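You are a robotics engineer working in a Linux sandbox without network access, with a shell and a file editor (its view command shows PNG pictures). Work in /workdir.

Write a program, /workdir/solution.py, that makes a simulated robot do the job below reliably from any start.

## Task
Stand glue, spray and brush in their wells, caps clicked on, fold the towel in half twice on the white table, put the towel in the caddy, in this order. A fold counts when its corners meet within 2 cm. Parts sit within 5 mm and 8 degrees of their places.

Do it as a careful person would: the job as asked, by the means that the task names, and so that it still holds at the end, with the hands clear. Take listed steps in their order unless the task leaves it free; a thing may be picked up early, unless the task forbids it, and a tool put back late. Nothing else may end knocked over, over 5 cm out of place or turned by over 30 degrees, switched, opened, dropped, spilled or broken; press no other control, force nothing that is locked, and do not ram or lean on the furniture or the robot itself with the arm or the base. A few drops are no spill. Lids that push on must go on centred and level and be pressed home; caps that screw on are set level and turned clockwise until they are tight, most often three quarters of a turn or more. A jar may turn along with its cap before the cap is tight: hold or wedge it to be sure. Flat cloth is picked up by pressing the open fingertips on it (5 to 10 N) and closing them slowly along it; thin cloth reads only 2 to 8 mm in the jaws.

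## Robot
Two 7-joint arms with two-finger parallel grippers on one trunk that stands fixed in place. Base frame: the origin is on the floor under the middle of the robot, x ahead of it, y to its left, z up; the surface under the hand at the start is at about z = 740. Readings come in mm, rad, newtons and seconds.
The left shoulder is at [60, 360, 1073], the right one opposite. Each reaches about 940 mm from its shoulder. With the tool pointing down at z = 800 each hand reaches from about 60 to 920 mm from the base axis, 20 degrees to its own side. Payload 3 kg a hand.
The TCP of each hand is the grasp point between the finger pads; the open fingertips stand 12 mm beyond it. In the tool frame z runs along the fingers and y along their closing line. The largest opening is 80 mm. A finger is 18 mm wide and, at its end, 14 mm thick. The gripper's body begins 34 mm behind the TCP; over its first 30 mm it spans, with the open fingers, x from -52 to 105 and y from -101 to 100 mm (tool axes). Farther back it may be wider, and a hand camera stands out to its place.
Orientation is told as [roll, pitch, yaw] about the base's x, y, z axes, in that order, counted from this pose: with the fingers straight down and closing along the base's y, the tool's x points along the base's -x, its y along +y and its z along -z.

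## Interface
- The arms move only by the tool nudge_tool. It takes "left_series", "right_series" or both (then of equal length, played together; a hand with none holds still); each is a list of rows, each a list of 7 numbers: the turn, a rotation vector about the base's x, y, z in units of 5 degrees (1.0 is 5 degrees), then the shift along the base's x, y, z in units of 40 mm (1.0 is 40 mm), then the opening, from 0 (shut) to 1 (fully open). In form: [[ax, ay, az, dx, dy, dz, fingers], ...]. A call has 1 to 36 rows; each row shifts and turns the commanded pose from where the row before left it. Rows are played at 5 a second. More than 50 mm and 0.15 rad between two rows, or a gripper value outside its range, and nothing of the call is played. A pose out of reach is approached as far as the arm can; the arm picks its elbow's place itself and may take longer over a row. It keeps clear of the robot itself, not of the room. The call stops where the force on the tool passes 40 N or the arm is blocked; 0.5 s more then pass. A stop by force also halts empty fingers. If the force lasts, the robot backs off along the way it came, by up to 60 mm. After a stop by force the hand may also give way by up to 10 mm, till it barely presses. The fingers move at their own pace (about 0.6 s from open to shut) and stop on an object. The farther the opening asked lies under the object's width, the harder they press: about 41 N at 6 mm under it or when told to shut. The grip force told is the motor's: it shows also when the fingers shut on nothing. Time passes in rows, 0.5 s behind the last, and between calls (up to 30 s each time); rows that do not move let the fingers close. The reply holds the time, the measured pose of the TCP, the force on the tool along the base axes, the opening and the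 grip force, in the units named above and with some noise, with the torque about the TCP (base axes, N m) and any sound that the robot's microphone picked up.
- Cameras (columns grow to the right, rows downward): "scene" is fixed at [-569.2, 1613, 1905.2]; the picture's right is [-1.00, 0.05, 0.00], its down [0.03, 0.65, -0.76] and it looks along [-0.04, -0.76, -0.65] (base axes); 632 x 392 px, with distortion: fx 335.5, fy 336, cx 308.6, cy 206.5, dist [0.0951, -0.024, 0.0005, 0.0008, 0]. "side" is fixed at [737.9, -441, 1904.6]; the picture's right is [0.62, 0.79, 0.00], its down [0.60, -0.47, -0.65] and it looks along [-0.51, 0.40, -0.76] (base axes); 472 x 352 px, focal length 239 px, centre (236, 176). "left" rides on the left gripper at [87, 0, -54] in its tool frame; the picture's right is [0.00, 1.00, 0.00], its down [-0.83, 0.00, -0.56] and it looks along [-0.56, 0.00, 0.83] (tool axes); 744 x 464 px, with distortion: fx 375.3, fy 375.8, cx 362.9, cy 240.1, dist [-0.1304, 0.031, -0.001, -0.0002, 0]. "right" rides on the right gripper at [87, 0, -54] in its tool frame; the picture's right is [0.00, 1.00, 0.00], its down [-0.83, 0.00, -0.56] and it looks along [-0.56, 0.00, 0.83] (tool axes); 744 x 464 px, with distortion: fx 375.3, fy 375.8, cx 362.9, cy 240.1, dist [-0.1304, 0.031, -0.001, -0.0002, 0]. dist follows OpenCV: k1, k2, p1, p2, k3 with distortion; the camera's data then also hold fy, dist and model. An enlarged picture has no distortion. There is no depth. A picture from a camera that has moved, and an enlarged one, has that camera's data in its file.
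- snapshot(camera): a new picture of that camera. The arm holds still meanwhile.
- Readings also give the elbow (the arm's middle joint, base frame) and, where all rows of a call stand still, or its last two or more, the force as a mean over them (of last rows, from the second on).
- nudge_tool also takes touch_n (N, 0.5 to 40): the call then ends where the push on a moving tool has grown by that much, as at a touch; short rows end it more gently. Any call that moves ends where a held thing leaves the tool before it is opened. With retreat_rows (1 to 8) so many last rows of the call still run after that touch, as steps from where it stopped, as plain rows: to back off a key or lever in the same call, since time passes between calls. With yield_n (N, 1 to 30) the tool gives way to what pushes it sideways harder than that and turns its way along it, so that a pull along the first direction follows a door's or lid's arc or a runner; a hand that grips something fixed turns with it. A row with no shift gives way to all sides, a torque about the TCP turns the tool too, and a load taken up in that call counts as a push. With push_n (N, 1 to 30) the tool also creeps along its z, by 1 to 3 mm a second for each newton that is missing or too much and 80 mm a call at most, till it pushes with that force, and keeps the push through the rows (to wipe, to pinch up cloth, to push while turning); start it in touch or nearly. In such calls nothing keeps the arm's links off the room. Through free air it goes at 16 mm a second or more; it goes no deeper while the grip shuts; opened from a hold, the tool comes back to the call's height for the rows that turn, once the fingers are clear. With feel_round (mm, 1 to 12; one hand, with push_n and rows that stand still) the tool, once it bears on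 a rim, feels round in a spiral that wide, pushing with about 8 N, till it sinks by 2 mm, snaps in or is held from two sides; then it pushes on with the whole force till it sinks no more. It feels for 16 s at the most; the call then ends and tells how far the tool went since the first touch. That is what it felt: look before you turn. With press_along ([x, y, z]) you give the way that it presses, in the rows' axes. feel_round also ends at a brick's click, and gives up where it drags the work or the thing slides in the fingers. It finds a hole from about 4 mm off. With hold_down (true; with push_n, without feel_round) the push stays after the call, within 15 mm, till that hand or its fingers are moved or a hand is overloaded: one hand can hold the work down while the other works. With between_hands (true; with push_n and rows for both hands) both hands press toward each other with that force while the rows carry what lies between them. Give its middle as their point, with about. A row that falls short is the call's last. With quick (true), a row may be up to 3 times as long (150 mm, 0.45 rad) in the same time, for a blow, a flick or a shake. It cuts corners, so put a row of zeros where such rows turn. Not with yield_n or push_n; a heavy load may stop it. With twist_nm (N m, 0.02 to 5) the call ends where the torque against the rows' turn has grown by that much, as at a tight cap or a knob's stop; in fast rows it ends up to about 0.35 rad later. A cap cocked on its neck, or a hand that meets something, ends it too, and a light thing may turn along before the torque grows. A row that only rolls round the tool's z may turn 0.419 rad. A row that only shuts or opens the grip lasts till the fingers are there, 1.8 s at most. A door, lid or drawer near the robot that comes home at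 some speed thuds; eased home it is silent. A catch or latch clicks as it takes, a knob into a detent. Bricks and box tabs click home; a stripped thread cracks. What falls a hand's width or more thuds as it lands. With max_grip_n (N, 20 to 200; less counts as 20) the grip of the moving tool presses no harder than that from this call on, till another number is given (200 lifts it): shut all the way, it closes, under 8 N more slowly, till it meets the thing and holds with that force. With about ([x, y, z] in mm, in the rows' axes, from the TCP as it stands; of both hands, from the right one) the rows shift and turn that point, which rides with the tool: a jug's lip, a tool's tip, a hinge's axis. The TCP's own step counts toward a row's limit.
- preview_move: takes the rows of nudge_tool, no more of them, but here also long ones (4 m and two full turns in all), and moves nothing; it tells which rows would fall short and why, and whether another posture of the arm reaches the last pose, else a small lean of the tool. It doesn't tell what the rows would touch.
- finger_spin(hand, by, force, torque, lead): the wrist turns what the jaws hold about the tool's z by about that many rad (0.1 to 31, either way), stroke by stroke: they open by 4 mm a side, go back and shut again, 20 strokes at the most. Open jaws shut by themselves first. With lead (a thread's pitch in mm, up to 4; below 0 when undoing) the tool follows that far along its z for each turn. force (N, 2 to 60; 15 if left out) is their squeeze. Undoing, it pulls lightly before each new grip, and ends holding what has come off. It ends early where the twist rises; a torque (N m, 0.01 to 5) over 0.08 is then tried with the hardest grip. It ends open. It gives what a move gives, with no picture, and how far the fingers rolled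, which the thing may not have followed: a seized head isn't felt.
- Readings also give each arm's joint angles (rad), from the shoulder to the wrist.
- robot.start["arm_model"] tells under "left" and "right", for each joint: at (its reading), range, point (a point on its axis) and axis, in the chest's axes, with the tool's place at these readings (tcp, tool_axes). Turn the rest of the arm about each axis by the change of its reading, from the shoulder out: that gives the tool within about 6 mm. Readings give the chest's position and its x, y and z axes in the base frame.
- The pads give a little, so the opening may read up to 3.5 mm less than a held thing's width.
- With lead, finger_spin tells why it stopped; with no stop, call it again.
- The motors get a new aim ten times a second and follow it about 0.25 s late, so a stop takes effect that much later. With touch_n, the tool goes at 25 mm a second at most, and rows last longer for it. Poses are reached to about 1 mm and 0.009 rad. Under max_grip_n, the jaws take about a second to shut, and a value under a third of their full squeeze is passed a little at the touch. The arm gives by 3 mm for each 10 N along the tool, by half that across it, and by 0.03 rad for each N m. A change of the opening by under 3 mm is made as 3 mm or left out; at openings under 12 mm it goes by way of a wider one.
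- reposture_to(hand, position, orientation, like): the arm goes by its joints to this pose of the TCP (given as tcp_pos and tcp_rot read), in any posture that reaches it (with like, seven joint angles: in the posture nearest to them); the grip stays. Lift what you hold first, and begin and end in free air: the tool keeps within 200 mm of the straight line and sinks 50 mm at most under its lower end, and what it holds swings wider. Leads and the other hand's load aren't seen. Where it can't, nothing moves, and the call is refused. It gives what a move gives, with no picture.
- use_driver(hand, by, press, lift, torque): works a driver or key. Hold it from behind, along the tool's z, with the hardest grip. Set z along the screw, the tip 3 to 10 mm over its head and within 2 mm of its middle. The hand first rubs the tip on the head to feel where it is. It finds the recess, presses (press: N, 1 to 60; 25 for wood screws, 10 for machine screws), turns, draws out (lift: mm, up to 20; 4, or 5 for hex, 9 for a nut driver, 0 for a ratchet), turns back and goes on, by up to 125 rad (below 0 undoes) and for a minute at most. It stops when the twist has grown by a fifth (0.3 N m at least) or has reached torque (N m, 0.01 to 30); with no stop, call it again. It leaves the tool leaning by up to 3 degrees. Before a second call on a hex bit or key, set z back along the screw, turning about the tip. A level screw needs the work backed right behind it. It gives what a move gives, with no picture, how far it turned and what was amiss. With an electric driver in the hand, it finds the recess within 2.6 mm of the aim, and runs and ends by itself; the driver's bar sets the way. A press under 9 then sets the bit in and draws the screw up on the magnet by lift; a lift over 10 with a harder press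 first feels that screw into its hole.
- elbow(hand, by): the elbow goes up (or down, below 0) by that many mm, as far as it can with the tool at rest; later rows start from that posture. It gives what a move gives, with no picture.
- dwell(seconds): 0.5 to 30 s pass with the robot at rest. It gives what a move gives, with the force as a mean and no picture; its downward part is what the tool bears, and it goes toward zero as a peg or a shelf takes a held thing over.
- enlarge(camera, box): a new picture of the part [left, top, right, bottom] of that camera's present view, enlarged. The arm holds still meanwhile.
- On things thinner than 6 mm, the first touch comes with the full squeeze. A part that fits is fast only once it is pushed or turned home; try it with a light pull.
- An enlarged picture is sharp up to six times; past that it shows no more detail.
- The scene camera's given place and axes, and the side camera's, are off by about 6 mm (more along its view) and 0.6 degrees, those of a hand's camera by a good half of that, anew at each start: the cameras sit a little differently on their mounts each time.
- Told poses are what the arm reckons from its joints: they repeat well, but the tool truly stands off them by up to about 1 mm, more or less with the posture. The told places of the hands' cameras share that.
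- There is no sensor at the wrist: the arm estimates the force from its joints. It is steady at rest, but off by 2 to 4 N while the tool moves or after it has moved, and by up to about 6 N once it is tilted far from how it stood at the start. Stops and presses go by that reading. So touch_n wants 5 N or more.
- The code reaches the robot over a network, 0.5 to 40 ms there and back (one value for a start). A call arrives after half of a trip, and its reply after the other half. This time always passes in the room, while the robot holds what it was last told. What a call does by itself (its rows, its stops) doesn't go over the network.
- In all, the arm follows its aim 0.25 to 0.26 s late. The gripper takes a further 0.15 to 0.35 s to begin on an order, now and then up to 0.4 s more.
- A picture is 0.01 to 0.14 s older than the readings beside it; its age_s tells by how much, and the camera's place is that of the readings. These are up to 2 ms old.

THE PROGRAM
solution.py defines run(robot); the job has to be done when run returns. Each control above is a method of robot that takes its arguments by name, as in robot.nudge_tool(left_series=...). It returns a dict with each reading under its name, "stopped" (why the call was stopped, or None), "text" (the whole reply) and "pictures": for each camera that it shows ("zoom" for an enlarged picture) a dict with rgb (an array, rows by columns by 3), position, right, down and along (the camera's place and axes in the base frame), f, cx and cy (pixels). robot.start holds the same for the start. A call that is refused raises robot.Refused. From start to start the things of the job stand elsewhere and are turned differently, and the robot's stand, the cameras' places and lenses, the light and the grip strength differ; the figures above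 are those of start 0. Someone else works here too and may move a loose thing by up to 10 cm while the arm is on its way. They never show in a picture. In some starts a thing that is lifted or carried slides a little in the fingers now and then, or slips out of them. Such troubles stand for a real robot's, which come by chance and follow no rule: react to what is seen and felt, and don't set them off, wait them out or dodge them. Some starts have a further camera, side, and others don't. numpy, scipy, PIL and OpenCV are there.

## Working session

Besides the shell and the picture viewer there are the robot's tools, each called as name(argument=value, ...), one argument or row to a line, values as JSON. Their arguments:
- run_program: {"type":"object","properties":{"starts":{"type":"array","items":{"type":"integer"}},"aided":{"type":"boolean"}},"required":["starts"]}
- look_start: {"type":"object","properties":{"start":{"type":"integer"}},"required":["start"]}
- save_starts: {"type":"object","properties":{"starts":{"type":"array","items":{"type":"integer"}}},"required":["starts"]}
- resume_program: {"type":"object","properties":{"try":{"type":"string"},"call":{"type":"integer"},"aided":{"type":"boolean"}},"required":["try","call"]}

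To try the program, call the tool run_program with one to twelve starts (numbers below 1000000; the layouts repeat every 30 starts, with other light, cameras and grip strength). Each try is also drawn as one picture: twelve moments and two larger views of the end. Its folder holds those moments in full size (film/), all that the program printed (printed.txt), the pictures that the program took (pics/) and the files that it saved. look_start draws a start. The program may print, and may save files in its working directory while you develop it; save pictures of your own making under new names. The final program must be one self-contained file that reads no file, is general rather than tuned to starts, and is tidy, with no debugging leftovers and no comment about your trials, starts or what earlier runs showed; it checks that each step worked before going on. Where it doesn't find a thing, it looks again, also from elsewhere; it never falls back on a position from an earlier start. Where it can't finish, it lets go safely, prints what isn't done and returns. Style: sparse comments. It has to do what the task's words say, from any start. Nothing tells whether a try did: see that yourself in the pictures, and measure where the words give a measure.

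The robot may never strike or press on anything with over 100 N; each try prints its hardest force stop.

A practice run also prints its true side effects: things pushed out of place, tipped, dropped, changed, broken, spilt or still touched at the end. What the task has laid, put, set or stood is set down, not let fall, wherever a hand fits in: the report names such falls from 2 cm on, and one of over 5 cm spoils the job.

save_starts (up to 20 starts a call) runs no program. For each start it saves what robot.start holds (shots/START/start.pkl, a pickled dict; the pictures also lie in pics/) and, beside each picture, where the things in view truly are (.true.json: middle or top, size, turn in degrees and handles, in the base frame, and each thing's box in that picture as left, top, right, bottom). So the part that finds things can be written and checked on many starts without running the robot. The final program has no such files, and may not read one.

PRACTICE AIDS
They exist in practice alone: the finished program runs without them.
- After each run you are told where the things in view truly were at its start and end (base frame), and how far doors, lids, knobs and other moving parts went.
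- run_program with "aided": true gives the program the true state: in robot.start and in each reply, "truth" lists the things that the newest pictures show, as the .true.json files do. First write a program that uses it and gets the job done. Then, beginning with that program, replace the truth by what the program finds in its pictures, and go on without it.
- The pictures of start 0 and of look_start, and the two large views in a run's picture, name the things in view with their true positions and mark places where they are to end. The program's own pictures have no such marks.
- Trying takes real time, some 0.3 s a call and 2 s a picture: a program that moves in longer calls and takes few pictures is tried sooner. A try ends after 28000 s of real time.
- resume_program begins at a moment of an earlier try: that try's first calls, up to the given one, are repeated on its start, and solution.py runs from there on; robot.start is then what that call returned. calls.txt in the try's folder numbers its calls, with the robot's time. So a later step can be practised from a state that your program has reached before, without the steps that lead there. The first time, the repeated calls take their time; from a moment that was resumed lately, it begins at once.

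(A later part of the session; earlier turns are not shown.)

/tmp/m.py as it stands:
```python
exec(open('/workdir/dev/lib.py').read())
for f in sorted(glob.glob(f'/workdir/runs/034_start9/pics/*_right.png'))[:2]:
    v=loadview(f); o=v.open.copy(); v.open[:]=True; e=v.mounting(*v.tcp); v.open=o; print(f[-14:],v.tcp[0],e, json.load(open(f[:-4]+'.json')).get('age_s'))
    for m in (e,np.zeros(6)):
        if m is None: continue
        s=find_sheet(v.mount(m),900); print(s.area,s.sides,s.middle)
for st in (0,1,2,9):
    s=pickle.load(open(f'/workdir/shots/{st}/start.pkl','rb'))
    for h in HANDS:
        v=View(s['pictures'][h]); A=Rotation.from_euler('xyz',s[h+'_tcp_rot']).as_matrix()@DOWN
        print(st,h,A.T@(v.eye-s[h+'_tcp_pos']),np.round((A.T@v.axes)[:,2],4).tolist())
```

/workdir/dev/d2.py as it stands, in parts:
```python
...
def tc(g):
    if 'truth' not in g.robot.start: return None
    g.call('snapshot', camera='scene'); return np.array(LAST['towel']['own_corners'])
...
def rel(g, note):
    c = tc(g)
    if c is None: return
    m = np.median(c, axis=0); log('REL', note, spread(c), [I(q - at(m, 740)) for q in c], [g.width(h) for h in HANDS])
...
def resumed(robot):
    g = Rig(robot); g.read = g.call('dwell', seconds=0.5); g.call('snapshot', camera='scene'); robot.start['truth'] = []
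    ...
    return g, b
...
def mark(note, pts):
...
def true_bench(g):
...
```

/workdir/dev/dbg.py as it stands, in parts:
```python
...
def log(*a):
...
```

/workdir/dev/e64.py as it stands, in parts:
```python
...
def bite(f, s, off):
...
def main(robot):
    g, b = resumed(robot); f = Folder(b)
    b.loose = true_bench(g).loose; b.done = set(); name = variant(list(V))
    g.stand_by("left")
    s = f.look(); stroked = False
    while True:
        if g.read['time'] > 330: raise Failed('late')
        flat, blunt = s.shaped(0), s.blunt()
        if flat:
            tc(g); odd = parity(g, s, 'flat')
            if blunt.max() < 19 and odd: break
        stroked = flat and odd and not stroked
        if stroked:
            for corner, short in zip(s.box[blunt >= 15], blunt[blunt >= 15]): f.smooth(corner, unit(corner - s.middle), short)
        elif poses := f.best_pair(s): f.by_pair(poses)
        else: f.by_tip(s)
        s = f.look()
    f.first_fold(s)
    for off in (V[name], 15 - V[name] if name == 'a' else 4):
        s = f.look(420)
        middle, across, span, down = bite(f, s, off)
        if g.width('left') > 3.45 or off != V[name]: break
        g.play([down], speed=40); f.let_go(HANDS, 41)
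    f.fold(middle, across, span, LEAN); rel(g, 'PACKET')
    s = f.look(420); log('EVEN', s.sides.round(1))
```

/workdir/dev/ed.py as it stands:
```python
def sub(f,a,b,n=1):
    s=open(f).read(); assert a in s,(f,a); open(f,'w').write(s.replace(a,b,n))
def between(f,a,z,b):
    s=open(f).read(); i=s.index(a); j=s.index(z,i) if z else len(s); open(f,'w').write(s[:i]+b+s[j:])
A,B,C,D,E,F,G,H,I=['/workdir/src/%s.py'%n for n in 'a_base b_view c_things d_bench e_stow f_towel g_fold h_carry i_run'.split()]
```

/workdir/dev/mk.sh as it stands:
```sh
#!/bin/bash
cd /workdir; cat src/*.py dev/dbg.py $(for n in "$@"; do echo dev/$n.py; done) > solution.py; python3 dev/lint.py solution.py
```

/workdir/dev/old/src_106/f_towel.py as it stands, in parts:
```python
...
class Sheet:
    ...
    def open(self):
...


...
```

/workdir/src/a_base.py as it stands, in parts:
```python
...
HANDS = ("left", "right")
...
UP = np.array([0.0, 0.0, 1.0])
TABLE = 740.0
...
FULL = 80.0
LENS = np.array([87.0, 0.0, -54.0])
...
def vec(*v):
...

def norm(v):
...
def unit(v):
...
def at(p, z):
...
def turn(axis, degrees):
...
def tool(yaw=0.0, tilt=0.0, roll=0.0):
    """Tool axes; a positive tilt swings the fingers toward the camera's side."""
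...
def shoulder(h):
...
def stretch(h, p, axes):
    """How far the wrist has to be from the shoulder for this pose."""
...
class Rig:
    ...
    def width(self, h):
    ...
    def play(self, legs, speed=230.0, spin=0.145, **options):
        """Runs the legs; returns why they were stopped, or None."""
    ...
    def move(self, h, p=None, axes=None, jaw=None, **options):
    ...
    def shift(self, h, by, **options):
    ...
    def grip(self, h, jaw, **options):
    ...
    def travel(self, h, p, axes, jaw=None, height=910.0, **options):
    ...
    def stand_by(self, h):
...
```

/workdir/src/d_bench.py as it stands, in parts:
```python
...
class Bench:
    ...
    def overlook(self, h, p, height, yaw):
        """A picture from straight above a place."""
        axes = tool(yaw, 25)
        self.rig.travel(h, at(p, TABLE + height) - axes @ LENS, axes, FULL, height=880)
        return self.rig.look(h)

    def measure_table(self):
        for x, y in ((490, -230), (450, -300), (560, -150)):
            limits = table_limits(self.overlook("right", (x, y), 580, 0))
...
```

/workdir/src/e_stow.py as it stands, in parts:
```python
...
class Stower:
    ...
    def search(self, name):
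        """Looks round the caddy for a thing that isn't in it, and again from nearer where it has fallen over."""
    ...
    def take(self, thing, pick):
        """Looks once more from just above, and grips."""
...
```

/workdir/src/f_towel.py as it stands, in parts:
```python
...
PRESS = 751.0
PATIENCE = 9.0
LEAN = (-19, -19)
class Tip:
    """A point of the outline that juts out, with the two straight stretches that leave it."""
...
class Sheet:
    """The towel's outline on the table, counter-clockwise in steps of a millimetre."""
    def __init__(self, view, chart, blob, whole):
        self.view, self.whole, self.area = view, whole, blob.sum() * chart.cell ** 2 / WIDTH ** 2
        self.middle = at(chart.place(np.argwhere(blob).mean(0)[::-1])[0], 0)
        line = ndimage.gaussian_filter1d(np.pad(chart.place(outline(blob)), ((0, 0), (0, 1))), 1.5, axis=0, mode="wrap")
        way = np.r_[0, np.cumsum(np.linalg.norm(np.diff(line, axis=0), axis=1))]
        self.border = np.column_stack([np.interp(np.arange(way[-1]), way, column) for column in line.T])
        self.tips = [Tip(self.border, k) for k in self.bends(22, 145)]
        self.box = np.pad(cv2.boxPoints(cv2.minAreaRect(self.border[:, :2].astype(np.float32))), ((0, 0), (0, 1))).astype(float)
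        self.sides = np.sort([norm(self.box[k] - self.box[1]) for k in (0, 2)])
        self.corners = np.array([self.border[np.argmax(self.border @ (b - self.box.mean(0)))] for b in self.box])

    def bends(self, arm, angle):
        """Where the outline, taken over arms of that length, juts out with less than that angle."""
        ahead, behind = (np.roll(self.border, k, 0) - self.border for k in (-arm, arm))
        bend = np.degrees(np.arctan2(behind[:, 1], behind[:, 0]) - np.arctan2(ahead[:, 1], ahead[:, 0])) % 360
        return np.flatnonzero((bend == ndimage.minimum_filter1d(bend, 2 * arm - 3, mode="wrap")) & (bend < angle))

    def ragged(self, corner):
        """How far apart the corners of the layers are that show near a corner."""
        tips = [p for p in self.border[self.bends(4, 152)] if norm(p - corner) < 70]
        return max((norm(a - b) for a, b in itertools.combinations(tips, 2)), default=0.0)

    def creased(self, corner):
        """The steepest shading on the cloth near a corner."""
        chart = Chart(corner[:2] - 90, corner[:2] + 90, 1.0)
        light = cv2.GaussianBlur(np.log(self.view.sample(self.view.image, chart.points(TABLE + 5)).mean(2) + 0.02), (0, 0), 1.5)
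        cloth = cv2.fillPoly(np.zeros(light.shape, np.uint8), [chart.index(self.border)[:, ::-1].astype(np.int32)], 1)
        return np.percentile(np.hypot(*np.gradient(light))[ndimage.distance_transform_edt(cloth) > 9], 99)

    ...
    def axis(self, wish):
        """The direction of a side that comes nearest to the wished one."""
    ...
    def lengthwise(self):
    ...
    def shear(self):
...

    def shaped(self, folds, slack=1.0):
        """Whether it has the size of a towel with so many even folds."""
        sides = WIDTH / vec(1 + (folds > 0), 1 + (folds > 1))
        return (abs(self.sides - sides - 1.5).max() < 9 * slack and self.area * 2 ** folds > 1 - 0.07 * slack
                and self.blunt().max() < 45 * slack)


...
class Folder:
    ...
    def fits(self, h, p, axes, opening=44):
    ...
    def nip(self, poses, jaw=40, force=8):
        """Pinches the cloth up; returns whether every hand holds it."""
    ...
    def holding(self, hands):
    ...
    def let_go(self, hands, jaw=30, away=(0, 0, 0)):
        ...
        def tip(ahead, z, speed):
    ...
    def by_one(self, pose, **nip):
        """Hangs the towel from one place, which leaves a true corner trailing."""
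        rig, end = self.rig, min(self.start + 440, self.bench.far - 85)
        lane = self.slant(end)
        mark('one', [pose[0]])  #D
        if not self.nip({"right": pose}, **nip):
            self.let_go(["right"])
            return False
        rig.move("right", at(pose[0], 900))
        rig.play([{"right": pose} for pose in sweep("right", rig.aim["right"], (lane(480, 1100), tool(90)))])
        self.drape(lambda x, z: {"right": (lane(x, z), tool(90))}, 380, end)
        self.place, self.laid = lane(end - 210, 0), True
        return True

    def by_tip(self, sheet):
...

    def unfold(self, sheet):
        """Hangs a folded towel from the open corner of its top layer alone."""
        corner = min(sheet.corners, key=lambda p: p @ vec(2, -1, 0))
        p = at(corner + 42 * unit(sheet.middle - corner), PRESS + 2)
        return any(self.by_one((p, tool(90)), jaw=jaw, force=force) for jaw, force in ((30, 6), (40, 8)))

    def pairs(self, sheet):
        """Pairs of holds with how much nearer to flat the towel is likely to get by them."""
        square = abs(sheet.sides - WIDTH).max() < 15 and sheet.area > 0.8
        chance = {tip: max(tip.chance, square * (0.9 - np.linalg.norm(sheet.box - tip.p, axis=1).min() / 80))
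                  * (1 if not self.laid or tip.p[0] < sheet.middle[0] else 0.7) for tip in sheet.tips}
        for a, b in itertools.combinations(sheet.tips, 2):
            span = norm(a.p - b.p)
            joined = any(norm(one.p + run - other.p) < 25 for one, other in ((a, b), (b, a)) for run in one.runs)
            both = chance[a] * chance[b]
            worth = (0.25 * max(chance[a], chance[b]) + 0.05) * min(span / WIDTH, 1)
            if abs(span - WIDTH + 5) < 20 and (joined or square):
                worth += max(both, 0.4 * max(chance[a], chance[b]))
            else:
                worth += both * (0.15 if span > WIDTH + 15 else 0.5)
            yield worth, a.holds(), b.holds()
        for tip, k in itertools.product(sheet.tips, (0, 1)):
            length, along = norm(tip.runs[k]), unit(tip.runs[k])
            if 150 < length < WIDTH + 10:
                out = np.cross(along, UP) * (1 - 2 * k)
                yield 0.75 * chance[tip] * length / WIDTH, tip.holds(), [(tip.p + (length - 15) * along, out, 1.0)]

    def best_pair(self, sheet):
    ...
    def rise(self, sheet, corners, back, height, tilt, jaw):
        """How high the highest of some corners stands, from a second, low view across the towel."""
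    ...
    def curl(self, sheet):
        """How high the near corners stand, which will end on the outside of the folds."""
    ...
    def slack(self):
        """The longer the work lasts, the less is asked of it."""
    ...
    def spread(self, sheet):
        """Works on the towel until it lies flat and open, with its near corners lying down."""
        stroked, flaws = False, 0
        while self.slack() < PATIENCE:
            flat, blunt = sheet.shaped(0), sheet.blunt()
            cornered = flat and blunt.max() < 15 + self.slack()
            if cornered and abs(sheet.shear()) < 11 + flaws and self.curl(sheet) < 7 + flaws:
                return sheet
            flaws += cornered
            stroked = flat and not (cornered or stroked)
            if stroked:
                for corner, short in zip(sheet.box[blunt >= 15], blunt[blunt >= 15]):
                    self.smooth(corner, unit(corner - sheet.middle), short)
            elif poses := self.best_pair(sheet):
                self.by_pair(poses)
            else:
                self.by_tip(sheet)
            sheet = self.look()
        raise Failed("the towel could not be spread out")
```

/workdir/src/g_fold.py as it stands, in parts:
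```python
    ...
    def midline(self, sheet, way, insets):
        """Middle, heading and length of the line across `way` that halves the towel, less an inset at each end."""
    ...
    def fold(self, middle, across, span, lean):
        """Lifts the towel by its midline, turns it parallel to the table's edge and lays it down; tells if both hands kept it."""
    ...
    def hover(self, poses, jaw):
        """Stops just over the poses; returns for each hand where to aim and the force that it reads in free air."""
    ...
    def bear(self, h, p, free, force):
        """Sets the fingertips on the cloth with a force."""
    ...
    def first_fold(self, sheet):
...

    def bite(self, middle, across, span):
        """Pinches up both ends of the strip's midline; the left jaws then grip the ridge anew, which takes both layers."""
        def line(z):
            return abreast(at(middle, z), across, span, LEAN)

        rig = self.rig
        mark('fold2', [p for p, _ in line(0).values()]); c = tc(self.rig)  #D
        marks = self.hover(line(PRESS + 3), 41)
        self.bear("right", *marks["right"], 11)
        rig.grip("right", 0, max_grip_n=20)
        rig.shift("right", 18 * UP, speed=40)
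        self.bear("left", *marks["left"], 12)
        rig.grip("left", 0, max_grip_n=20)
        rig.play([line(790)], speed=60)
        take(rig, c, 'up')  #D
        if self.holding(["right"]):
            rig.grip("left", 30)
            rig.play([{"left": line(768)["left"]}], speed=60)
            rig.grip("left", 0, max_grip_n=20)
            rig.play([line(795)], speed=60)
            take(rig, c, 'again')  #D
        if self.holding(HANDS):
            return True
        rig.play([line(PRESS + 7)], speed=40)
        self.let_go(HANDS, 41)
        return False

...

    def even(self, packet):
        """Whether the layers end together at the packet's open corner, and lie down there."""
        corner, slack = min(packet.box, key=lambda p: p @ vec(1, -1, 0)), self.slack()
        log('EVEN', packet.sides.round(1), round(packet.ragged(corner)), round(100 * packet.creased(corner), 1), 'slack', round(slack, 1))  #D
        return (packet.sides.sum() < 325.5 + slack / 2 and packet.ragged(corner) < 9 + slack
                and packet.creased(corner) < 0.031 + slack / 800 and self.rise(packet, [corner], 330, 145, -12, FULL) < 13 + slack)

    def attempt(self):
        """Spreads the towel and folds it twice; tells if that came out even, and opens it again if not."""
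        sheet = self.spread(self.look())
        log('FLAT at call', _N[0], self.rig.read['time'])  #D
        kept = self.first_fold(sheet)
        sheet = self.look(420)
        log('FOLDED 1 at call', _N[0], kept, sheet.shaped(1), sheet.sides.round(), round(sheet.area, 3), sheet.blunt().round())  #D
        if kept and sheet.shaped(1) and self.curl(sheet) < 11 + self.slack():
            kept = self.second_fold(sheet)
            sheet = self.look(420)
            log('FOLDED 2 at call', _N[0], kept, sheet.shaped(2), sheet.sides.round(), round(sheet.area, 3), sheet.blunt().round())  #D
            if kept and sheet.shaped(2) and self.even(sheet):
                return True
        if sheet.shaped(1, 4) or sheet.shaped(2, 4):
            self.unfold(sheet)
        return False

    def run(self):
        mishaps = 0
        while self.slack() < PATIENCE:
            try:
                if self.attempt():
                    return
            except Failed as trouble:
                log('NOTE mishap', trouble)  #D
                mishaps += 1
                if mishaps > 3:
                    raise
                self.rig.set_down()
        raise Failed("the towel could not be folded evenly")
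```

```bash
cd /workdir && for d in runs/11[578]_* runs/12[123]_*; do grep -E "^(TAKE up |TAKE again|REL PACK|EVEN|FOLDED 2)" $d/log.txt | sed -E 's/TAKE (up|again) \[\[.*\]\] \[([0-9.]+),.*/\1 \2/; s/REL PACKET spread ([0-9]+) \/ ([0-9]+) (\[\[.*\]\]).*/P \1\/\2 \3/; s/FOLDED 2 at call [0-9]+ (True|False) (True|False)/F/' | awk -v d=${d#runs/} '/^up/{if(p!="")print d,u,p,e; if(p!=""||u==""){u="";p="";e=""}; u=u" "$2; next} /^again/{u=u">"$2; next} /^P/{p=$0; next} /^F/{e=$0; next} /^EVEN/{e=$0} END{if(p!="")print d,u,p,e}'; done | sed 's/, /,/g; s/slack.*//' | grep -E "^12[12]|^[0-9_a-z]+  (3.[5-9]|4\.[0-9]) P" | cut -c1-150
```

```text
115_start57  3.7 P 9/9 [[-4,-2,3],[0,-1,6],[4,1,1],[0,1,3]] EVEN rise 3.8
115_start58  4.2 P 12/12 [[-6,0,3],[0,0,1],[6,1,1],[0,-4,6]] EVEN rise 4.0
115_start59  4.0 P 8/9 [[-3,-1,3],[0,-1,8],[5,1,1],[0,1,3]] EVEN rise 7.1
115_start60  4.2 P 9/9 [[-2,0,5],[-3,0,3],[2,2,3],[5,-2,1]] EVEN rise 4.6
115_start61  4.9 P 22/23 [[16,11,1],[2,1,5],[-4,-1,3],[-2,-2,1]] EVEN [164.7 167.8] 24 1.5
115_start61  4.2 P 8/11 [[2,2,1],[-2,0,1],[-4,0,3],[2,-2,11]] EVEN rise 2.7
115_start63  4.4 P 8/9 [[4,1,1],[0,-3,7],[-4,2,5],[0,-1,3]] EVEN rise 10.7
115_start65  3.9 P 32/32 [[-2,6,1],[15,-21,1],[2,4,15],[-5,-4,12]] EVEN rise 13.4
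117_start49  3.5 P 8/9 [[6,2,1],[0,-2,6],[-2,4,3],[0,-2,2]] EVEN [159.7 161.3] 0 2.1 
117_start56  4.4 P 14/19 [[4,8,3],[2,0,17],[-6,-2,16],[-2,0,12]] EVEN [161.5 161.8] 13 2.9 
117_start62  4.4 P 9/10 [[6,2,2],[2,0,8],[-2,-2,6],[-2,0,2]] EVEN [160.3 164.6] 0 1.7 
117_start64  4.0 P 6/9 [[2,0,1],[2,2,8],[-2,0,8],[-4,0,3]] EVEN [160.  162.5] 0 1.8 
118_start66  4.0 P 10/11 [[6,2,3],[0,1,4],[-4,-1,4],[0,-2,11]] EVEN [159.9 162.3] 0 2.2 
118_start67  4.3 P 12/13 [[-4,1,6],[6,-1,1],[4,3,2],[-6,-2,6]] EVEN [161. 163.] 4 1.8 
118_start68  4.4 P 22/23 [[4,7,1],[8,-15,6],[-6,0,2],[-4,0,1]] EVEN [163.1 163.3] 13 1.9 
118_start70  4.1 P 8/10 [[-4,1,7],[4,0,8],[2,0,1],[-2,-4,1]] EVEN [160.1 162.5] 0 1.6 
118_start71  3.5 P 17/17 [[6,2,1],[2,-1,1],[-2,1,3],[-2,-12,6]] EVEN [159.1 160.8] 0 2.4 
118_start72  4.2 P 7/13 [[-2,0,11],[0,0,13],[5,0,1],[0,-2,5]] EVEN [160.7 162.9] 0 1.6 
118_start74  4.3 P 13/13 [[-2,-5,3],[-2,0,1],[8,4,1],[2,0,11]] EVEN [161.5 161.9] 0 2.3 
121_start40  3.8>4.6 P 13/13 [[-6,-2,2],[0,0,6],[6,2,1],[0,0,1]] FOLDED 2 True True
121_start49  3.2>3.5 P 15/15 [[-4,0,2],[-6,0,3],[4,6,2],[7,-8,1]] FOLDED 2 True False
121_start52  3.1>3.9 P 17/19 [[-3,2,4],[-2,-4,4],[2,2,16],[13,-2,1]] FOLDED 2 True False
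121_start57  4.4>4.4 P 12/20 [[6,4,1],[-3,0,1],[-5,0,2],[3,-4,19]] FOLDED 2 True False
121_start59  4.0>4.0 P 11/13 [[0,2,7],[0,0,6],[0,0,1],[9,-6,1]] FOLDED 2 True True
121_start60  3.6>3.9 P 22/23 [[1,2,25],[16,1,12],[-1,-1,17],[-6,-2,16]] FOLDED 2 True False
121_start61  2.4>3.8 P 17/17 [[-8,0,1],[0,-5,7],[0,7,6],[9,0,1]] FOLDED 2 True False
121_start67  4.3>4.3 P 11/11 [[7,5,1],[-2,0,1],[-1,-2,3],[1,0,6]] FOLDED 2 True True
121_start69  4.3>5.2 P 9/10 [[4,0,1],[0,0,6],[-6,-2,5],[0,2,2]] FOLDED 2 True True
121_start72  4.2>4.8 P 15/16 [[0,0,6],[0,0,3],[10,6,2],[-1,-4,7]] FOLDED 2 True False
121_start74  4.2>4.7 P 10/12 [[-2,-2,4],[0,-6,7],[5,4,1],[0,2,2]] FOLDED 2 True True
122_start78  3.0>3.4 P 14/14 [[-4,-1,3],[10,1,1],[2,5,2],[-2,-2,6]] EVEN [161.5 163.5] 10 1.6 
122_start78  4.2>4.2 P 13/13 [[2,2,4],[6,-2,1],[-2,2,2],[-7,-2,2]] EVEN [161.5 162.9] 0 1.6 
122_start79  3.0>3.6 P 13/14 [[-1,0,1],[-4,0,6],[1,2,10],[9,-3,2]] EVEN [160.3 161.8] 7 1.8 
122_start80  4.1>4.4 P 17/17 [[-7,-2,2],[2,-2,6],[8,6,1],[-2,2,1]] EVEN [161.3 163.2] 0 1.6 
122_start81  3.0>3.6 P 16/17 [[-1,-2,1],[-4,2,7],[1,4,10],[11,-2,1]] EVEN [161.9 162.9] 6 1.8 
122_start82  3.8>4.2 P 17/18 [[10,7,4],[-2,-3,1],[-6,0,7],[2,0,12]] EVEN [161.3 163.8] 17 2.4 
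122_start82  5.2>4.5 P 11/13 [[6,5,7],[1,-5,1],[-4,0,1],[-1,0,12]] EVEN [160.4 161.9] 11 2.2 
122_start83  2.1>2.4 P 252/252 [[45,106,12],[-43,-96,3],[-55,-125,5],[43,96,2]] F [182. 284.] 0.375 [  5. 120.  24.  30.]
122_start83  5.9>4.2 P 28/33 [[8,3,1],[-2,-1,1],[-6,1,7],[2,-24,19]] EVEN [160.9 161.9] 0 6.5 
122_start83  4.2>4.2 P 12/16 [[8,3,1],[-2,-1,1],[-4,1,2],[2,-5,14]] EVEN [160.5 161.4] 13 1.9 
122_start84  3.1>3.8 P 22/22 [[-2,1,12],[-2,-12,3],[2,5,2],[18,-1,1]] EVEN [160.4 164.3] 0 2.0 
122_start85  2.8>3.6 P 13/16 [[-6,-4,2],[6,-6,1],[2,6,10],[-2,4,5]] EVEN [163.  163.8] 18 1.8 
122_start85  3.6>3.6 P 20/20 [[-4,0,5],[16,0,6],[4,4,14],[-4,-2,9]] EVEN [160.2 163.4] 9 1.9 
122_start86  2.2>3.4 P 26/26 [[-6,3,1],[-12,-9,7],[8,9,9],[6,-3,1]] F [162. 171.] 0.263 [11.  6.  7. 11.]
122_start86  2.9>3.9 P 14/22 [[-2,10,8],[-8,2,1],[2,-2,2],[4,-2,18]] EVEN [162.3 165.4] 0 5.6 
122_start86  2.2>3.8 P 40/41 [[6,15,15],[19,-23,8],[-6,6,8],[-10,-6,13]] EVEN [165.6 166.9] 17 2.0 
122_start87  4.2>4.2 P 14/15 [[-4,0,2],[0,-4,9],[10,3,1],[0,0,1]] EVEN [161.1 161.3] 0 3.6 
122_start87  4.1>4.2 P 14/19 [[0,5,14],[0,-3,5],[0,3,5],[0,-9,1]] EVEN [161.9 162.7] 0 1.8 
122_start88  3.7>4.4 P 15/16 [[8,6,1],[2,-8,6],[-6,0,4],[-2,0,1]] EVEN [161.7 165.5] 16 2.1 
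122_start88  3.1>3.4 P 17/17 [[2,4,11],[-2,0,10],[-8,0,1],[10,-2,2]] EVEN [160.2 163.2] 10 1.6 
122_start89  4.0>4.4 P 15/15 [[-6,-2,3],[-2,-2,5],[8,4,1],[2,2,3]] EVEN [161.5 163.3] 0 1.3 
123_start40  3.8 P 17/18 [[-1,-2,5],[-5,-6,7],[1,2,6],[9,2,1]] EVEN [160. 166.]
123_start49  3.8 P 34/34 [[-1,-1,7],[27,12,7],[1,1,2],[-3,-5,8]] EVEN [167.4 172.2]
123_start52  4.2 P 28/28 [[0,0,3],[-4,-6,2],[0,0,1],[20,8,3]] EVEN [163.9 165. ]
123_start59  4.3 P 12/16 [[-1,-2,14],[-5,-2,3],[1,2,2],[7,2,1]] EVEN [160.9 161.9]
123_start61  3.8 P 25/25 [[0,-1,13],[0,-5,3],[0,1,1],[22,7,5]] EVEN [164.1 167. ]
123_start81  4.2 P 8/15 [[-1,0,6],[-2,-4,10],[1,0,15],[5,0,1]] EVEN [160.2 161.8]
```

```bash
cd /workdir && cat > dev/an125.py <<'E'
import re, glob, sys, numpy as np
R=[]
for d in sorted(sum((glob.glob('runs/%s_*'%r) for r in sys.argv[1:]),[])):
    own=None; rel={}; w=[]
    for l in open(d+'/log.txt'):
        if l.startswith('   own'): own=np.array(eval(re.search(r'\[\[.*?\]\]',l).group()),float)
        if l.startswith('ACT fold1'):
            c=own; o=np.argsort(-c[:,1]); nl,fl=sorted(o[:2],key=lambda k:c[k,0]); nr,fr=sorted(o[2:],key=lambda k:c[k,0]); idx=[nr,fr,fl,nl]; w=[]
        if l.startswith(('TAKE up ','TAKE again')): w.append(eval(re.findall(r'\[[-\d., ]+\]',l)[-2])[0])
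        if l.startswith('REL '):
            rel[l.split()[1]]=np.array(eval(re.search(r'\[\[.*?\]\]',l).group()))[idx]
            if l.startswith('REL PACKET') and 'hang' in rel and len(w)<3:
                h,la,p=rel['hang'],rel['laid'],rel['PACKET']
                f=lambda v:' '.join('%3d'%x for x in v-np.median(v))
                R.append((idx[3]%2,len(w),'%-12s p%d %-11s hang z %s | laid x %s | end x %s  y %s  z %s'%(d[5:],idx[3]%2,w,f(h[:,2]),f(la[:,0]),f(p[:,0]),f(p[:,1]),p[:,2])))
for r in sorted(R): print(r[2])
E
echo "order: T, inner top, inner bottom, bottom"; python3 dev/an125.py 115 117 118 121 122 123
```

```text
order: T, inner top, inner bottom, bottom
115_start54  p0 [2.8]       hang z   3 -18  -2   2 | laid x   3 -16  -3   7 | end x   3 -16  -3   8  y  -1  -6   1   9  z [10  5  7  1]
115_start54  p0 [2.8]       hang z   9 -19  -9   9 | laid x  10 -16  -8   8 | end x  10 -16  -8   8  y   4 -10  -4  11  z [3 6 1 1]
115_start54  p0 [3.4]       hang z   2   0  -5   0 | laid x   1  -1  -5   8 | end x   0   0  -5   9  y  -6   6 -12   6  z [21  9  9  1]
115_start56  p0 [3.3]       hang z   9  -6  -6   6 | laid x   6  -9  -5   5 | end x   5  -9  -5   5  y  -8   0   0  10  z [18  1  1  1]
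115_start57  p0 [3.7]       hang z   3  -4  -3   3 | laid x   1  -4  -1   4 | end x   0  -4   0   4  y  -1  -2   1   1  z [6 3 3 1]
115_start58  p0 [4.2]       hang z   2  -4   0   0 | laid x   0  -6   0   6 | end x   0  -6   0   6  y  -4   0   0   1  z [6 3 1 1]
115_start59  p0 [4.0]       hang z   2  -2  -3   4 | laid x   0  -2   0   6 | end x   0  -3   0   5  y  -1  -1   1   1  z [8 3 3 1]
115_start61  p0 [4.2]       hang z   5  -4  -2   2 | laid x   2  -4  -2   4 | end x   2  -4  -2   2  y  -2   0   0   2  z [11  3  1  1]
115_start61  p0 [4.9]       hang z   2  -3  -2  17 | laid x   1  -3  -1  16 | end x   2  -4  -2  16  y   1  -1  -2  11  z [5 3 1 1]
115_start62  p0 [3.2]       hang z   4 -11  -4   4 | laid x   0  -8   0  16 | end x   0 -10   0  17  y   0  -1   0   8  z [14  1  1  1]
115_start63  p0 [4.4]       hang z   4  -5  -3   3 | laid x   0  -4   0   4 | end x   0  -4   0   4  y  -3   2  -1   1  z [7 5 3 1]
115_start64  p0 [5.0]       hang z  13  -7  -5   5 | laid x  12  -6  -3   3 | end x  12  -6  -3   3  y  -6   2   0   0  z [17  4  3  1]
115_start65  p0 [3.4]       hang z   2  -4  -2  21 | laid x   0  -3   0  21 | end x   0  -3   0  21  y   0  -4   0  10  z [9 5 6 1]
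117_start49  p0 [3.5]       hang z   1  -1  -2   6 | laid x   0  -1   0   6 | end x   0  -2   0   6  y  -2   4  -2   2  z [6 3 2 1]
117_start56  p0 [4.4]       hang z   6  -3  -3   3 | laid x   2  -6  -2   4 | end x   2  -6  -2   4  y   0  -2   0   8  z [17 16 12  3]
117_start62  p0 [4.4]       hang z   2  -2  -5   4 | laid x   2  -2  -2   7 | end x   2  -2  -2   6  y   0  -2   0   2  z [8 6 2 2]
117_start64  p0 [4.0]       hang z   5  -2  -3   2 | laid x   2  -2  -4   2 | end x   2  -2  -4   2  y   2   0   0   0  z [8 8 3 1]
118_start66  p0 [4.0]       hang z   7  -4  -2   2 | laid x   0  -5   0   5 | end x   0  -4   0   6  y  -2  -1   1   2  z [11  4  4  3]
118_start68  p0 [4.4]       hang z  10  -4  -6   4 | laid x   8  -6  -4   4 | end x   8  -6  -4   4  y -15   0   0   7  z [6 2 1 1]
118_start70  p0 [4.1]       hang z   2  -7   0   0 | laid x   4  -4  -2   2 | end x   4  -4  -2   2  y   0   1  -4   0  z [8 7 1 1]
118_start71  p0 [3.5]       hang z   0   0   0   2 | laid x  -4  -2   2   6 | end x  -2  -2   2   6  y -12   1  -1   2  z [6 3 1 1]
118_start72  p0 [4.2]       hang z   1  -1  -1   6 | laid x   0  -2   0   5 | end x   0  -2   0   5  y   0   0  -2   0  z [13 11  5  1]
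118_start74  p0 [4.3]       hang z   2  -2  -4   6 | laid x   2  -2  -2   8 | end x   2  -2  -2   8  y   0  -5   0   4  z [11  3  1  1]
115_start54  p0 [2.5, 2.8]  hang z   6  -3 -17   3 | laid x  28 -28 -28  28 | end x  28 -30 -28  28  y  36 -36 -52  42  z [19  5  6  4]
115_start58  p0 [2.3, 3.0]  hang z   1  -1  -1  10 | laid x   0  -2   0  16 | end x   0  -2   0  16  y   0   0 -12   8  z [3 1 1 1]
118_start75  p0 [2.9, 3.5]  hang z  -2   1  -1  19 | laid x  -3  -2   2  26 | end x  -4  -3   3  27  y  -1  -2   1   6  z [19 16 16 18]
121_start40  p0 [3.8, 4.6]  hang z   1  -3  -1   3 | laid x   0  -6   0   6 | end x   0  -6   0   6  y   0  -2   0   2  z [6 2 1 1]
121_start57  p0 [4.4, 4.4]  hang z   7  -3  -3   3 | laid x   3  -5  -3   6 | end x   3  -5  -3   6  y  -4   0   0   4  z [19  2  1  1]
121_start67  p0 [4.3, 4.3]  hang z   4   0  -4   0 | laid x   2  -2  -4   6 | end x   1  -1  -2   7  y   0  -2   0   5  z [6 3 1 1]
121_start69  p0 [4.3, 5.2]  hang z   1  -3  -1   4 | laid x   0  -6   0   4 | end x   0  -6   0   4  y   0  -2   2   0  z [6 5 2 1]
121_start72  p0 [4.2, 4.8]  hang z   2  -2  -3   7 | laid x   0   0   0  10 | end x  -1   0   0  10  y  -4   0   0   6  z [7 6 3 2]
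121_start74  p0 [4.2, 4.7]  hang z   3  -1  -1   1 | laid x   0  -2   0   6 | end x   0  -2   0   5  y  -6  -2   2   4  z [7 4 2 1]
122_start80  p0 [4.1, 4.4]  hang z   9  -2  -2   2 | laid x   4  -8  -4   8 | end x   2  -7  -2   8  y  -2  -2   2   6  z [6 2 1 1]
122_start82  p0 [3.8, 4.2]  hang z   4  -4  -1   1 | laid x   3  -6  -3  10 | end x   2  -6  -2  10  y   0   0  -3   7  z [12  7  1  4]
122_start82  p0 [5.2, 4.5]  hang z   2  -5  -2   5 | laid x   0  -5   0   5 | end x  -1  -4   1   6  y   0   0  -5   5  z [12  1  1  7]
122_start83  p0 [4.2, 4.2]  hang z   8  -1  -3   1 | laid x   2  -4  -2   6 | end x   2  -4  -2   8  y  -5   1  -1   3  z [14  2  1  1]
122_start83  p0 [5.9, 4.2]  hang z  19  -1  -2   1 | laid x   4  -6  -4   6 | end x   2  -6  -2   8  y -24   1  -1   3  z [19  7  1  1]
122_start86  p0 [2.9, 3.9]  hang z  10   0 -11   0 | laid x   6  -2  -8   2 | end x   4  -2  -8   2  y  -2  10   2  -2  z [18  8  1  2]
122_start87  p0 [4.2, 4.2]  hang z   6  -4  -5   4 | laid x   0  -4   0  10 | end x   0  -4   0  10  y  -4   0   0   3  z [9 2 1 1]
122_start88  p0 [3.7, 4.4]  hang z   4  -4  -4   4 | laid x   2  -6  -2   8 | end x   2  -6  -2   8  y  -8   0   0   6  z [6 4 1 1]
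122_start89  p0 [4.0, 4.4]  hang z   2  -4   0   0 | laid x   0  -6   0   6 | end x  -2  -6   2   8  y  -2  -2   2   4  z [5 3 3 1]
115_start54  p1 [2.8]       hang z   4  -4 -15   5 | laid x   2  -2  -6  10 | end x   1  -1  -5  12  y   4  -2  -4   2  z [11  3  1  1]
115_start56  p1 [3.0]       hang z   6  -6 -11  11 | laid x   6  -8  -6  10 | end x   6  -8  -6  10  y   0  -6   0   2  z [21  4  4  4]
115_start58  p1 [2.7]       hang z   3  -7  -3   8 | laid x   2 -10  -2  11 | end x   2 -10  -2  10  y   3 -12  -3   4  z [7 1 2 1]
115_start60  p1 [4.2]       hang z   1  -1  -1   9 | laid x  -2  -2   2   6 | end x  -2  -3   2   5  y   0   0   2  -2  z [5 3 3 1]
115_start64  p1 [3.0]       hang z  18 -18 -18  28 | laid x  22 -22 -24  30 | end x  22 -22 -24  30  y  47 -48 -40  40  z [4 1 1 1]
115_start65  p1 [3.9]       hang z   3  -3  -8  13 | laid x   2  -5  -2  15 | end x   2  -5  -2  15  y   4  -4   6 -21  z [15 12  1  1]
118_start67  p1 [4.3]       hang z   0  -4   0   5 | laid x  -4  -6   4   6 | end x  -4  -6   4   6  y   1  -2   3  -1  z [6 6 2 1]
123_start40  p1 [3.8]       hang z   2  -2  -2   8 | laid x   1  -5  -1   9 | end x   1  -5  -1   9  y   2  -6  -2   2  z [6 7 5 1]
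123_start49  p1 [3.8]       hang z   1  -1  -2  25 | laid x  -1  -4   1  27 | end x  -1  -3   1  27  y  -1  -5   1  12  z [7 8 2 7]
123_start52  p1 [4.2]       hang z   2  -2  -2  20 | laid x   0  -4   0  20 | end x   0  -4   0  20  y   0  -6   0   8  z [3 2 1 3]
123_start57  p1 [11.6]      hang z  17 -17 -17  44 | laid x  24 -24 -26  60 | end x  24 -24 -26  60  y  41 -42 -41  50  z [ 1  5  1 11]
123_start59  p1 [4.3]       hang z   1  -6  -1   4 | laid x  -2  -6   2   6 | end x  -1  -5   1   7  y  -2  -2   2   2  z [14  3  2  1]
123_start60  p1 [11.1]      hang z  12 -12 -12  40 | laid x  20 -20 -24  52 | end x  24 -24 -28  56  y  54 -62 -54  68  z [ 1  7  1 17]
123_start61  p1 [3.8]       hang z   4  -4  -6  14 | laid x   4  -4  -4  18 | end x   0   0   0  22  y  -1  -5   1   7  z [13  3  1  5]
123_start67  p1 [11.7]      hang z  13 -13 -13  45 | laid x  16 -16 -18  48 | end x  18 -18 -20  50  y  26 -29 -26  56  z [1 3 2 1]
123_start81  p1 [4.2]       hang z   1  -1  -5   2 | laid x   0  -2   0   4 | end x   1  -2  -1   5  y   0  -4   0   0  z [15 10  6  1]
115_start54  p1 [2.2, 4.0]  hang z  -4  -7   4  26 | laid x -10 -12  10  24 | end x -10 -10  10  24  y -16 -14  14  14  z [21  1  3  1]
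115_start55  p1 [2.4, 2.8]  hang z   8  -1 -34   1 | laid x   2  -1 -37   1 | end x   0   0 -32   6  y   6  -2 -26   2  z [1 1 4 1]
121_start49  p1 [3.2, 3.5]  hang z   3  -3  -3   7 | laid x   4  -6  -4   4 | end x   4  -6  -4   7  y   6   0   0  -8  z [2 3 2 1]
121_start52  p1 [3.1, 3.9]  hang z   0   0  -6  14 | laid x   2  -2  -4  12 | end x   2  -2  -3  13  y   2  -4   2  -2  z [16  4  4  1]
121_start59  p1 [4.0, 4.0]  hang z   1  -1  -2   5 | laid x   0  -2   0   8 | end x   0   0   0   9  y   2   0   0  -6  z [7 6 1 1]
121_start60  p1 [3.6, 3.9]  hang z   0  -2   0  16 | laid x   0  -6   0  18 | end x   1  -6  -1  16  y   2  -2  -1   1  z [25 16 17 12]
121_start61  p1 [2.4, 3.8]  hang z   3  -3 -12   4 | laid x   0   0  -8   8 | end x   0   0  -8   9  y   7  -5   0   0  z [6 7 1 1]
122_start78  p1 [3.0, 3.4]  hang z   4  -4  -8   4 | laid x   2  -2  -4  10 | end x   2  -2  -4  10  y   5  -2  -1   1  z [2 6 3 1]
122_start78  p1 [4.2, 4.2]  hang z   3  -3  -6   5 | laid x   3  -8  -3   5 | end x   2  -7  -2   6  y   2  -2   2  -2  z [4 2 2 1]
122_start79  p1 [3.0, 3.6]  hang z   4  -6  -4   6 | laid x   2  -4  -2   8 | end x   1  -4  -1   9  y   2   0   0  -3  z [10  6  1  2]
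122_start81  p1 [3.0, 3.6]  hang z   2  -8  -2   4 | laid x   1  -4  -1  10 | end x   1  -4  -1  11  y   4   2  -2  -2  z [10  7  1  1]
122_start83  p1 [2.1, 2.4]  hang z  31 -20 -20  20 | laid x  46 -44 -54  44 | end x  45 -43 -55  43  y 106 -96 -125  96  z [12  3  5  2]
122_start84  p1 [3.1, 3.8]  hang z   3  -2 -14   2 | laid x   0  -4   0  16 | end x  -2  -2   2  18  y   1 -12   5  -1  z [12  3  2  1]
122_start85  p1 [2.8, 3.6]  hang z   5  -1  -6   1 | laid x   2  -2  -8   2 | end x   2  -2  -6   6  y   6   4  -4  -6  z [10  5  2  1]
122_start85  p1 [3.6, 3.6]  hang z   5  -6  -5  13 | laid x   4  -4  -4  16 | end x   4  -4  -4  16  y   4  -2   0   0  z [14  9  5  6]
122_start86  p1 [2.2, 3.4]  hang z   6  -8  -6   9 | laid x   9 -11  -6   6 | end x   8 -12  -6   6  y   9  -9   3  -3  z [9 7 1 1]
122_start86  p1 [2.2, 3.8]  hang z  11 -11 -13  11 | laid x   6 -10  -6  18 | end x   6 -10  -6  19  y  15  -6   6 -23  z [15 13  8  8]
122_start87  p1 [4.1, 4.2]  hang z  -1   1  -6   4 | laid x   1   0  -1   0 | end x   0   0   0   0  y   5  -3   3  -9  z [14  5  5  1]
122_start88  p1 [3.1, 3.4]  hang z   2  -2 -10   4 | laid x   3  -3  -9   7 | end x   2  -2  -8  10  y   4   0   0  -2  z [11 10  1  2]
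123_start72  p1 [3.4, 7.8]  hang z   1  -2  -1  23 | laid x  -2  -3   2  26 | end x  -2  -2   2  26  y  -8 -11   8  10  z [6 1 6 8]
```

```bash
cd /workdir && python3 - <<'E'
exec(open('/workdir/dev/ed.py').read())
sub(F,'PATIENCE = 9.0','PATIENCE = 7.0')
between(F,'    def ragged(self, corner):','    def creased(self','')
sub(F,'''        self.tips = [Tip(self.border, k) for k in self.bends(22, 145)]''','''        self.tips = [Tip(self.border, k) for k in self.bends()]''')
sub(F,'def bends(self, arm, angle):','def bends(self, arm=22, angle=145):')
sub(F,'''    def shaped(self, folds''','''    def skew(self):
        """By how much the diagonal from the near left corner is longer than the other."""
        rising, falling = (np.ptp(self.corners @ turn(UP, angle) @ self.axis(vec(1, 0, 0))) for angle in (45, -45))
        return rising - falling

    def shaped(self, folds''')
between(F,'    def unfold(self, sheet):','    def pairs(self','''    def unfold(self, sheet):
        """Hangs a doubled towel from an open corner of its top layer alone."""
        corners = [tip.p for tip in sorted(sheet.tips, key=lambda tip: -tip.chance)]
        if sheet.shaped(1, 4) or sheet.shaped(2, 4):
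            corners = sorted(sheet.corners, key=lambda p: p @ vec(2, -1, 0))
        poses = ((at(p + 42 * unit(sheet.middle - p), PRESS + 2), tool(yaw)) for p in corners for yaw in (90, 45, 0))
        pose = next((pose for pose in poses if self.fits("right", *pose)), None)
        if pose is None:
            return self.by_tip(sheet)
        return any(self.by_one(pose, jaw=jaw, force=force) for jaw, force in ((30, 6), (40, 8)))

''')
sub(F,'''        if not self.nip({"right": pose}, **nip):
            self.let_go(["right"])
            return False
        rig.move("right", at(pose[0], 900))
''','''        if self.nip({"right": pose}, **nip):
            rig.move("right", at(pose[0], 900))
        if not self.holding(["right"]):
            self.let_go(["right"])
            return False
''')
between(F,'        stroked, flaws = False, 0','            if stroked:','''        stroked, flaws, areas = False, 0, []
        while self.slack() < PATIENCE:
            flat, blunt = sheet.shaped(0), sheet.blunt()
            cornered = flat and blunt.max() < 15 + self.slack()
            if cornered and abs(sheet.shear()) < 11 + flaws and self.curl(sheet) < 7 + flaws:
                return sheet
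            flaws += cornered
            areas.append(sheet.area)
            stalled = len(areas) > 3 and max(areas[-3:]) < min(areas[-4] + 0.06, 0.8)
            stroked = flat and not (cornered or stroked)
''')
sub(F,'''            elif poses := self.best_pair(sheet):''','''            elif stalled or len(areas) < 3 and (sheet.shaped(1, 1.5) or sheet.shaped(2, 1.5)):
                log('NOTE unfold', stalled)  #D
                self.unfold(sheet)
                areas = [] if stalled else areas
            elif poses := self.best_pair(sheet):''')
between(G,'    def bite(self','    def even(self','''    def doubled(self):
        """Whether each hand has a ridge of both layers, and no more."""
        return all(least - self.slack() / 15 < self.rig.width(h) < 4.75 for h, least in zip(HANDS, (3.6, 3.25)))

    def second_fold(self, sheet, lead):
        rig = self.rig
        middle, across, span = self.midline(sheet, sheet.lengthwise(), (38, 12))
        line = functools.partial(abreast, across=across, span=span, tilts=LEAN)
        middle = at(middle + lead * sheet.lengthwise(), PRESS)
        mark('fold2', [middle]); c = tc(self.rig); log('OFF', lead)  #D
        marks = self.hover(line(middle + 3 * UP), 41)
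        self.bear("right", *marks["right"], 11)
        rig.grip("right", 0, max_grip_n=20)
        rig.shift("right", 18 * UP, speed=40)
        self.bear("left", *marks["left"], 12)
        rig.grip("left", 0, max_grip_n=20)
        rig.play([line(at(middle, 790))], speed=60)
        take(rig, c, 'up')  #D
        if not self.doubled() and self.slack() > PATIENCE - 2.5:
            rig.grip("left", 30)
            rig.move("left", *line(at(middle, 768))["left"], speed=60)
            rig.grip("left", 0, max_grip_n=20)
            rig.play([line(at(middle, 795))], speed=60)
            take(rig, c, 'again')  #D
        if self.doubled():
            kept = self.fold(middle, across, span, LEAN)
            rel(self.rig, 'PACKET')  #D
            return kept
        rig.play([line(middle + 7 * UP)], speed=40)
        self.let_go(HANDS, 41)
        return False

''')
between(G,'        log(\'EVEN\'','    def attempt','''        log('EVEN', packet.sides.round(1), round(100 * packet.creased(corner), 1), 'slack', round(slack, 1))  #D
        return (packet.sides.sum() < 326 + slack / 2 and packet.creased(corner) < 0.04 + slack / 800
                and self.rise(packet, [corner], 330, 145, -12, FULL) < 15 + slack)

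''')
sub(G,'''        kept = self.first_fold(sheet)
''','''        log('SKEW', round(sheet.skew(), 1), round(sheet.shear(), 1))  #D
        # Skewed one way, the cloth folds with its top layer to the right, and must be pinched farther left.
        lead = 4.5 * (sheet.skew() < 0.5)
        kept = self.first_fold(sheet)
''')
sub(G,'self.curl(sheet) < 11 + self.slack()','self.curl(sheet) < 16 + self.slack()')
sub(G,'kept = self.second_fold(sheet)','kept = self.second_fold(sheet, lead)')
sub(G,'mishaps > 3','mishaps > 6')
sub(D,'''        axes = tool(yaw, 25)
        self.rig.travel(h, at(p, TABLE + height) - axes @ LENS, axes, FULL, height=880)
''','''        axes = tool(yaw, 25)
        p = at(p, TABLE + height) - axes @ LENS
        while stretch(h, p, axes) > 685:
            p += 5 * unit(at(shoulder(h) - p, 0))
        self.rig.travel(h, p, axes, FULL, height=880)
''')
E
cat src/*.py > /tmp/m.py; cd /tmp; python3 - <<'E'
from m import *
for x,y in ((490,-230),(450,-300),(560,-150)):
    a=tool(0,25); print(stretch('right',vec(x,y,TABLE+580)-a@LENS,a))
for p,a in ((vec(644,-133.5,1208),tool(50,25)),(vec(653.8,-164.3,1212.4),tool(46,25)),(vec(543,36,1200),tool(45,25)),(vec(532,-144,1155),tool(90,25))): print(stretch('right',p,a))
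class S: pass
s=S(); s.corners=np.array([[380,30,0],[700,20,0],[700,-300,0],[380,-290,0.]]); s.axis=lambda w: vec(1,0,0)
c=s.corners; print(Sheet.skew(s), norm(c[0]-c[2])-norm(c[1]-c[3]))
E
```

```text
639.7171281131091
600.7332930798203
711.39262486307
719.2215251333851
721.2538217902149
725.5322378139009
556.5817628436095
-14.142135623731008 14.14040918353885
```

```bash
cd /workdir && python3 - <<'E'
exec(open('/workdir/dev/ed.py').read())
sub(F,'''        rising, falling = (np.ptp(self.corners @ turn(UP, angle) @ self.axis(vec(1, 0, 0))) for angle in (45, -45))
        return rising - falling
''','''        first, second = (np.ptp(self.corners @ turn(UP, angle) @ self.axis(vec(1, 0, 0))) for angle in (-45, 45))
        return first - second
''')
E
cat > dev/e65.py <<'E'
def main(robot):
    g, b = resumed(robot); f = Folder(b)
    b.loose = true_bench(g).loose; b.done = set()
    g.stand_by("left")
    look = f.look
    def limited(*a):
        if g.read['time'] > 400 and not a: raise KeyError('late')
        return look(*a)
    f.look = limited
    f.run(); log('DONE', g.read['time'])
E
bash dev/mk.sh d2 xp e65
```

```text
NO ATTR held setter 1021
NO ATTR f seek 2349
```

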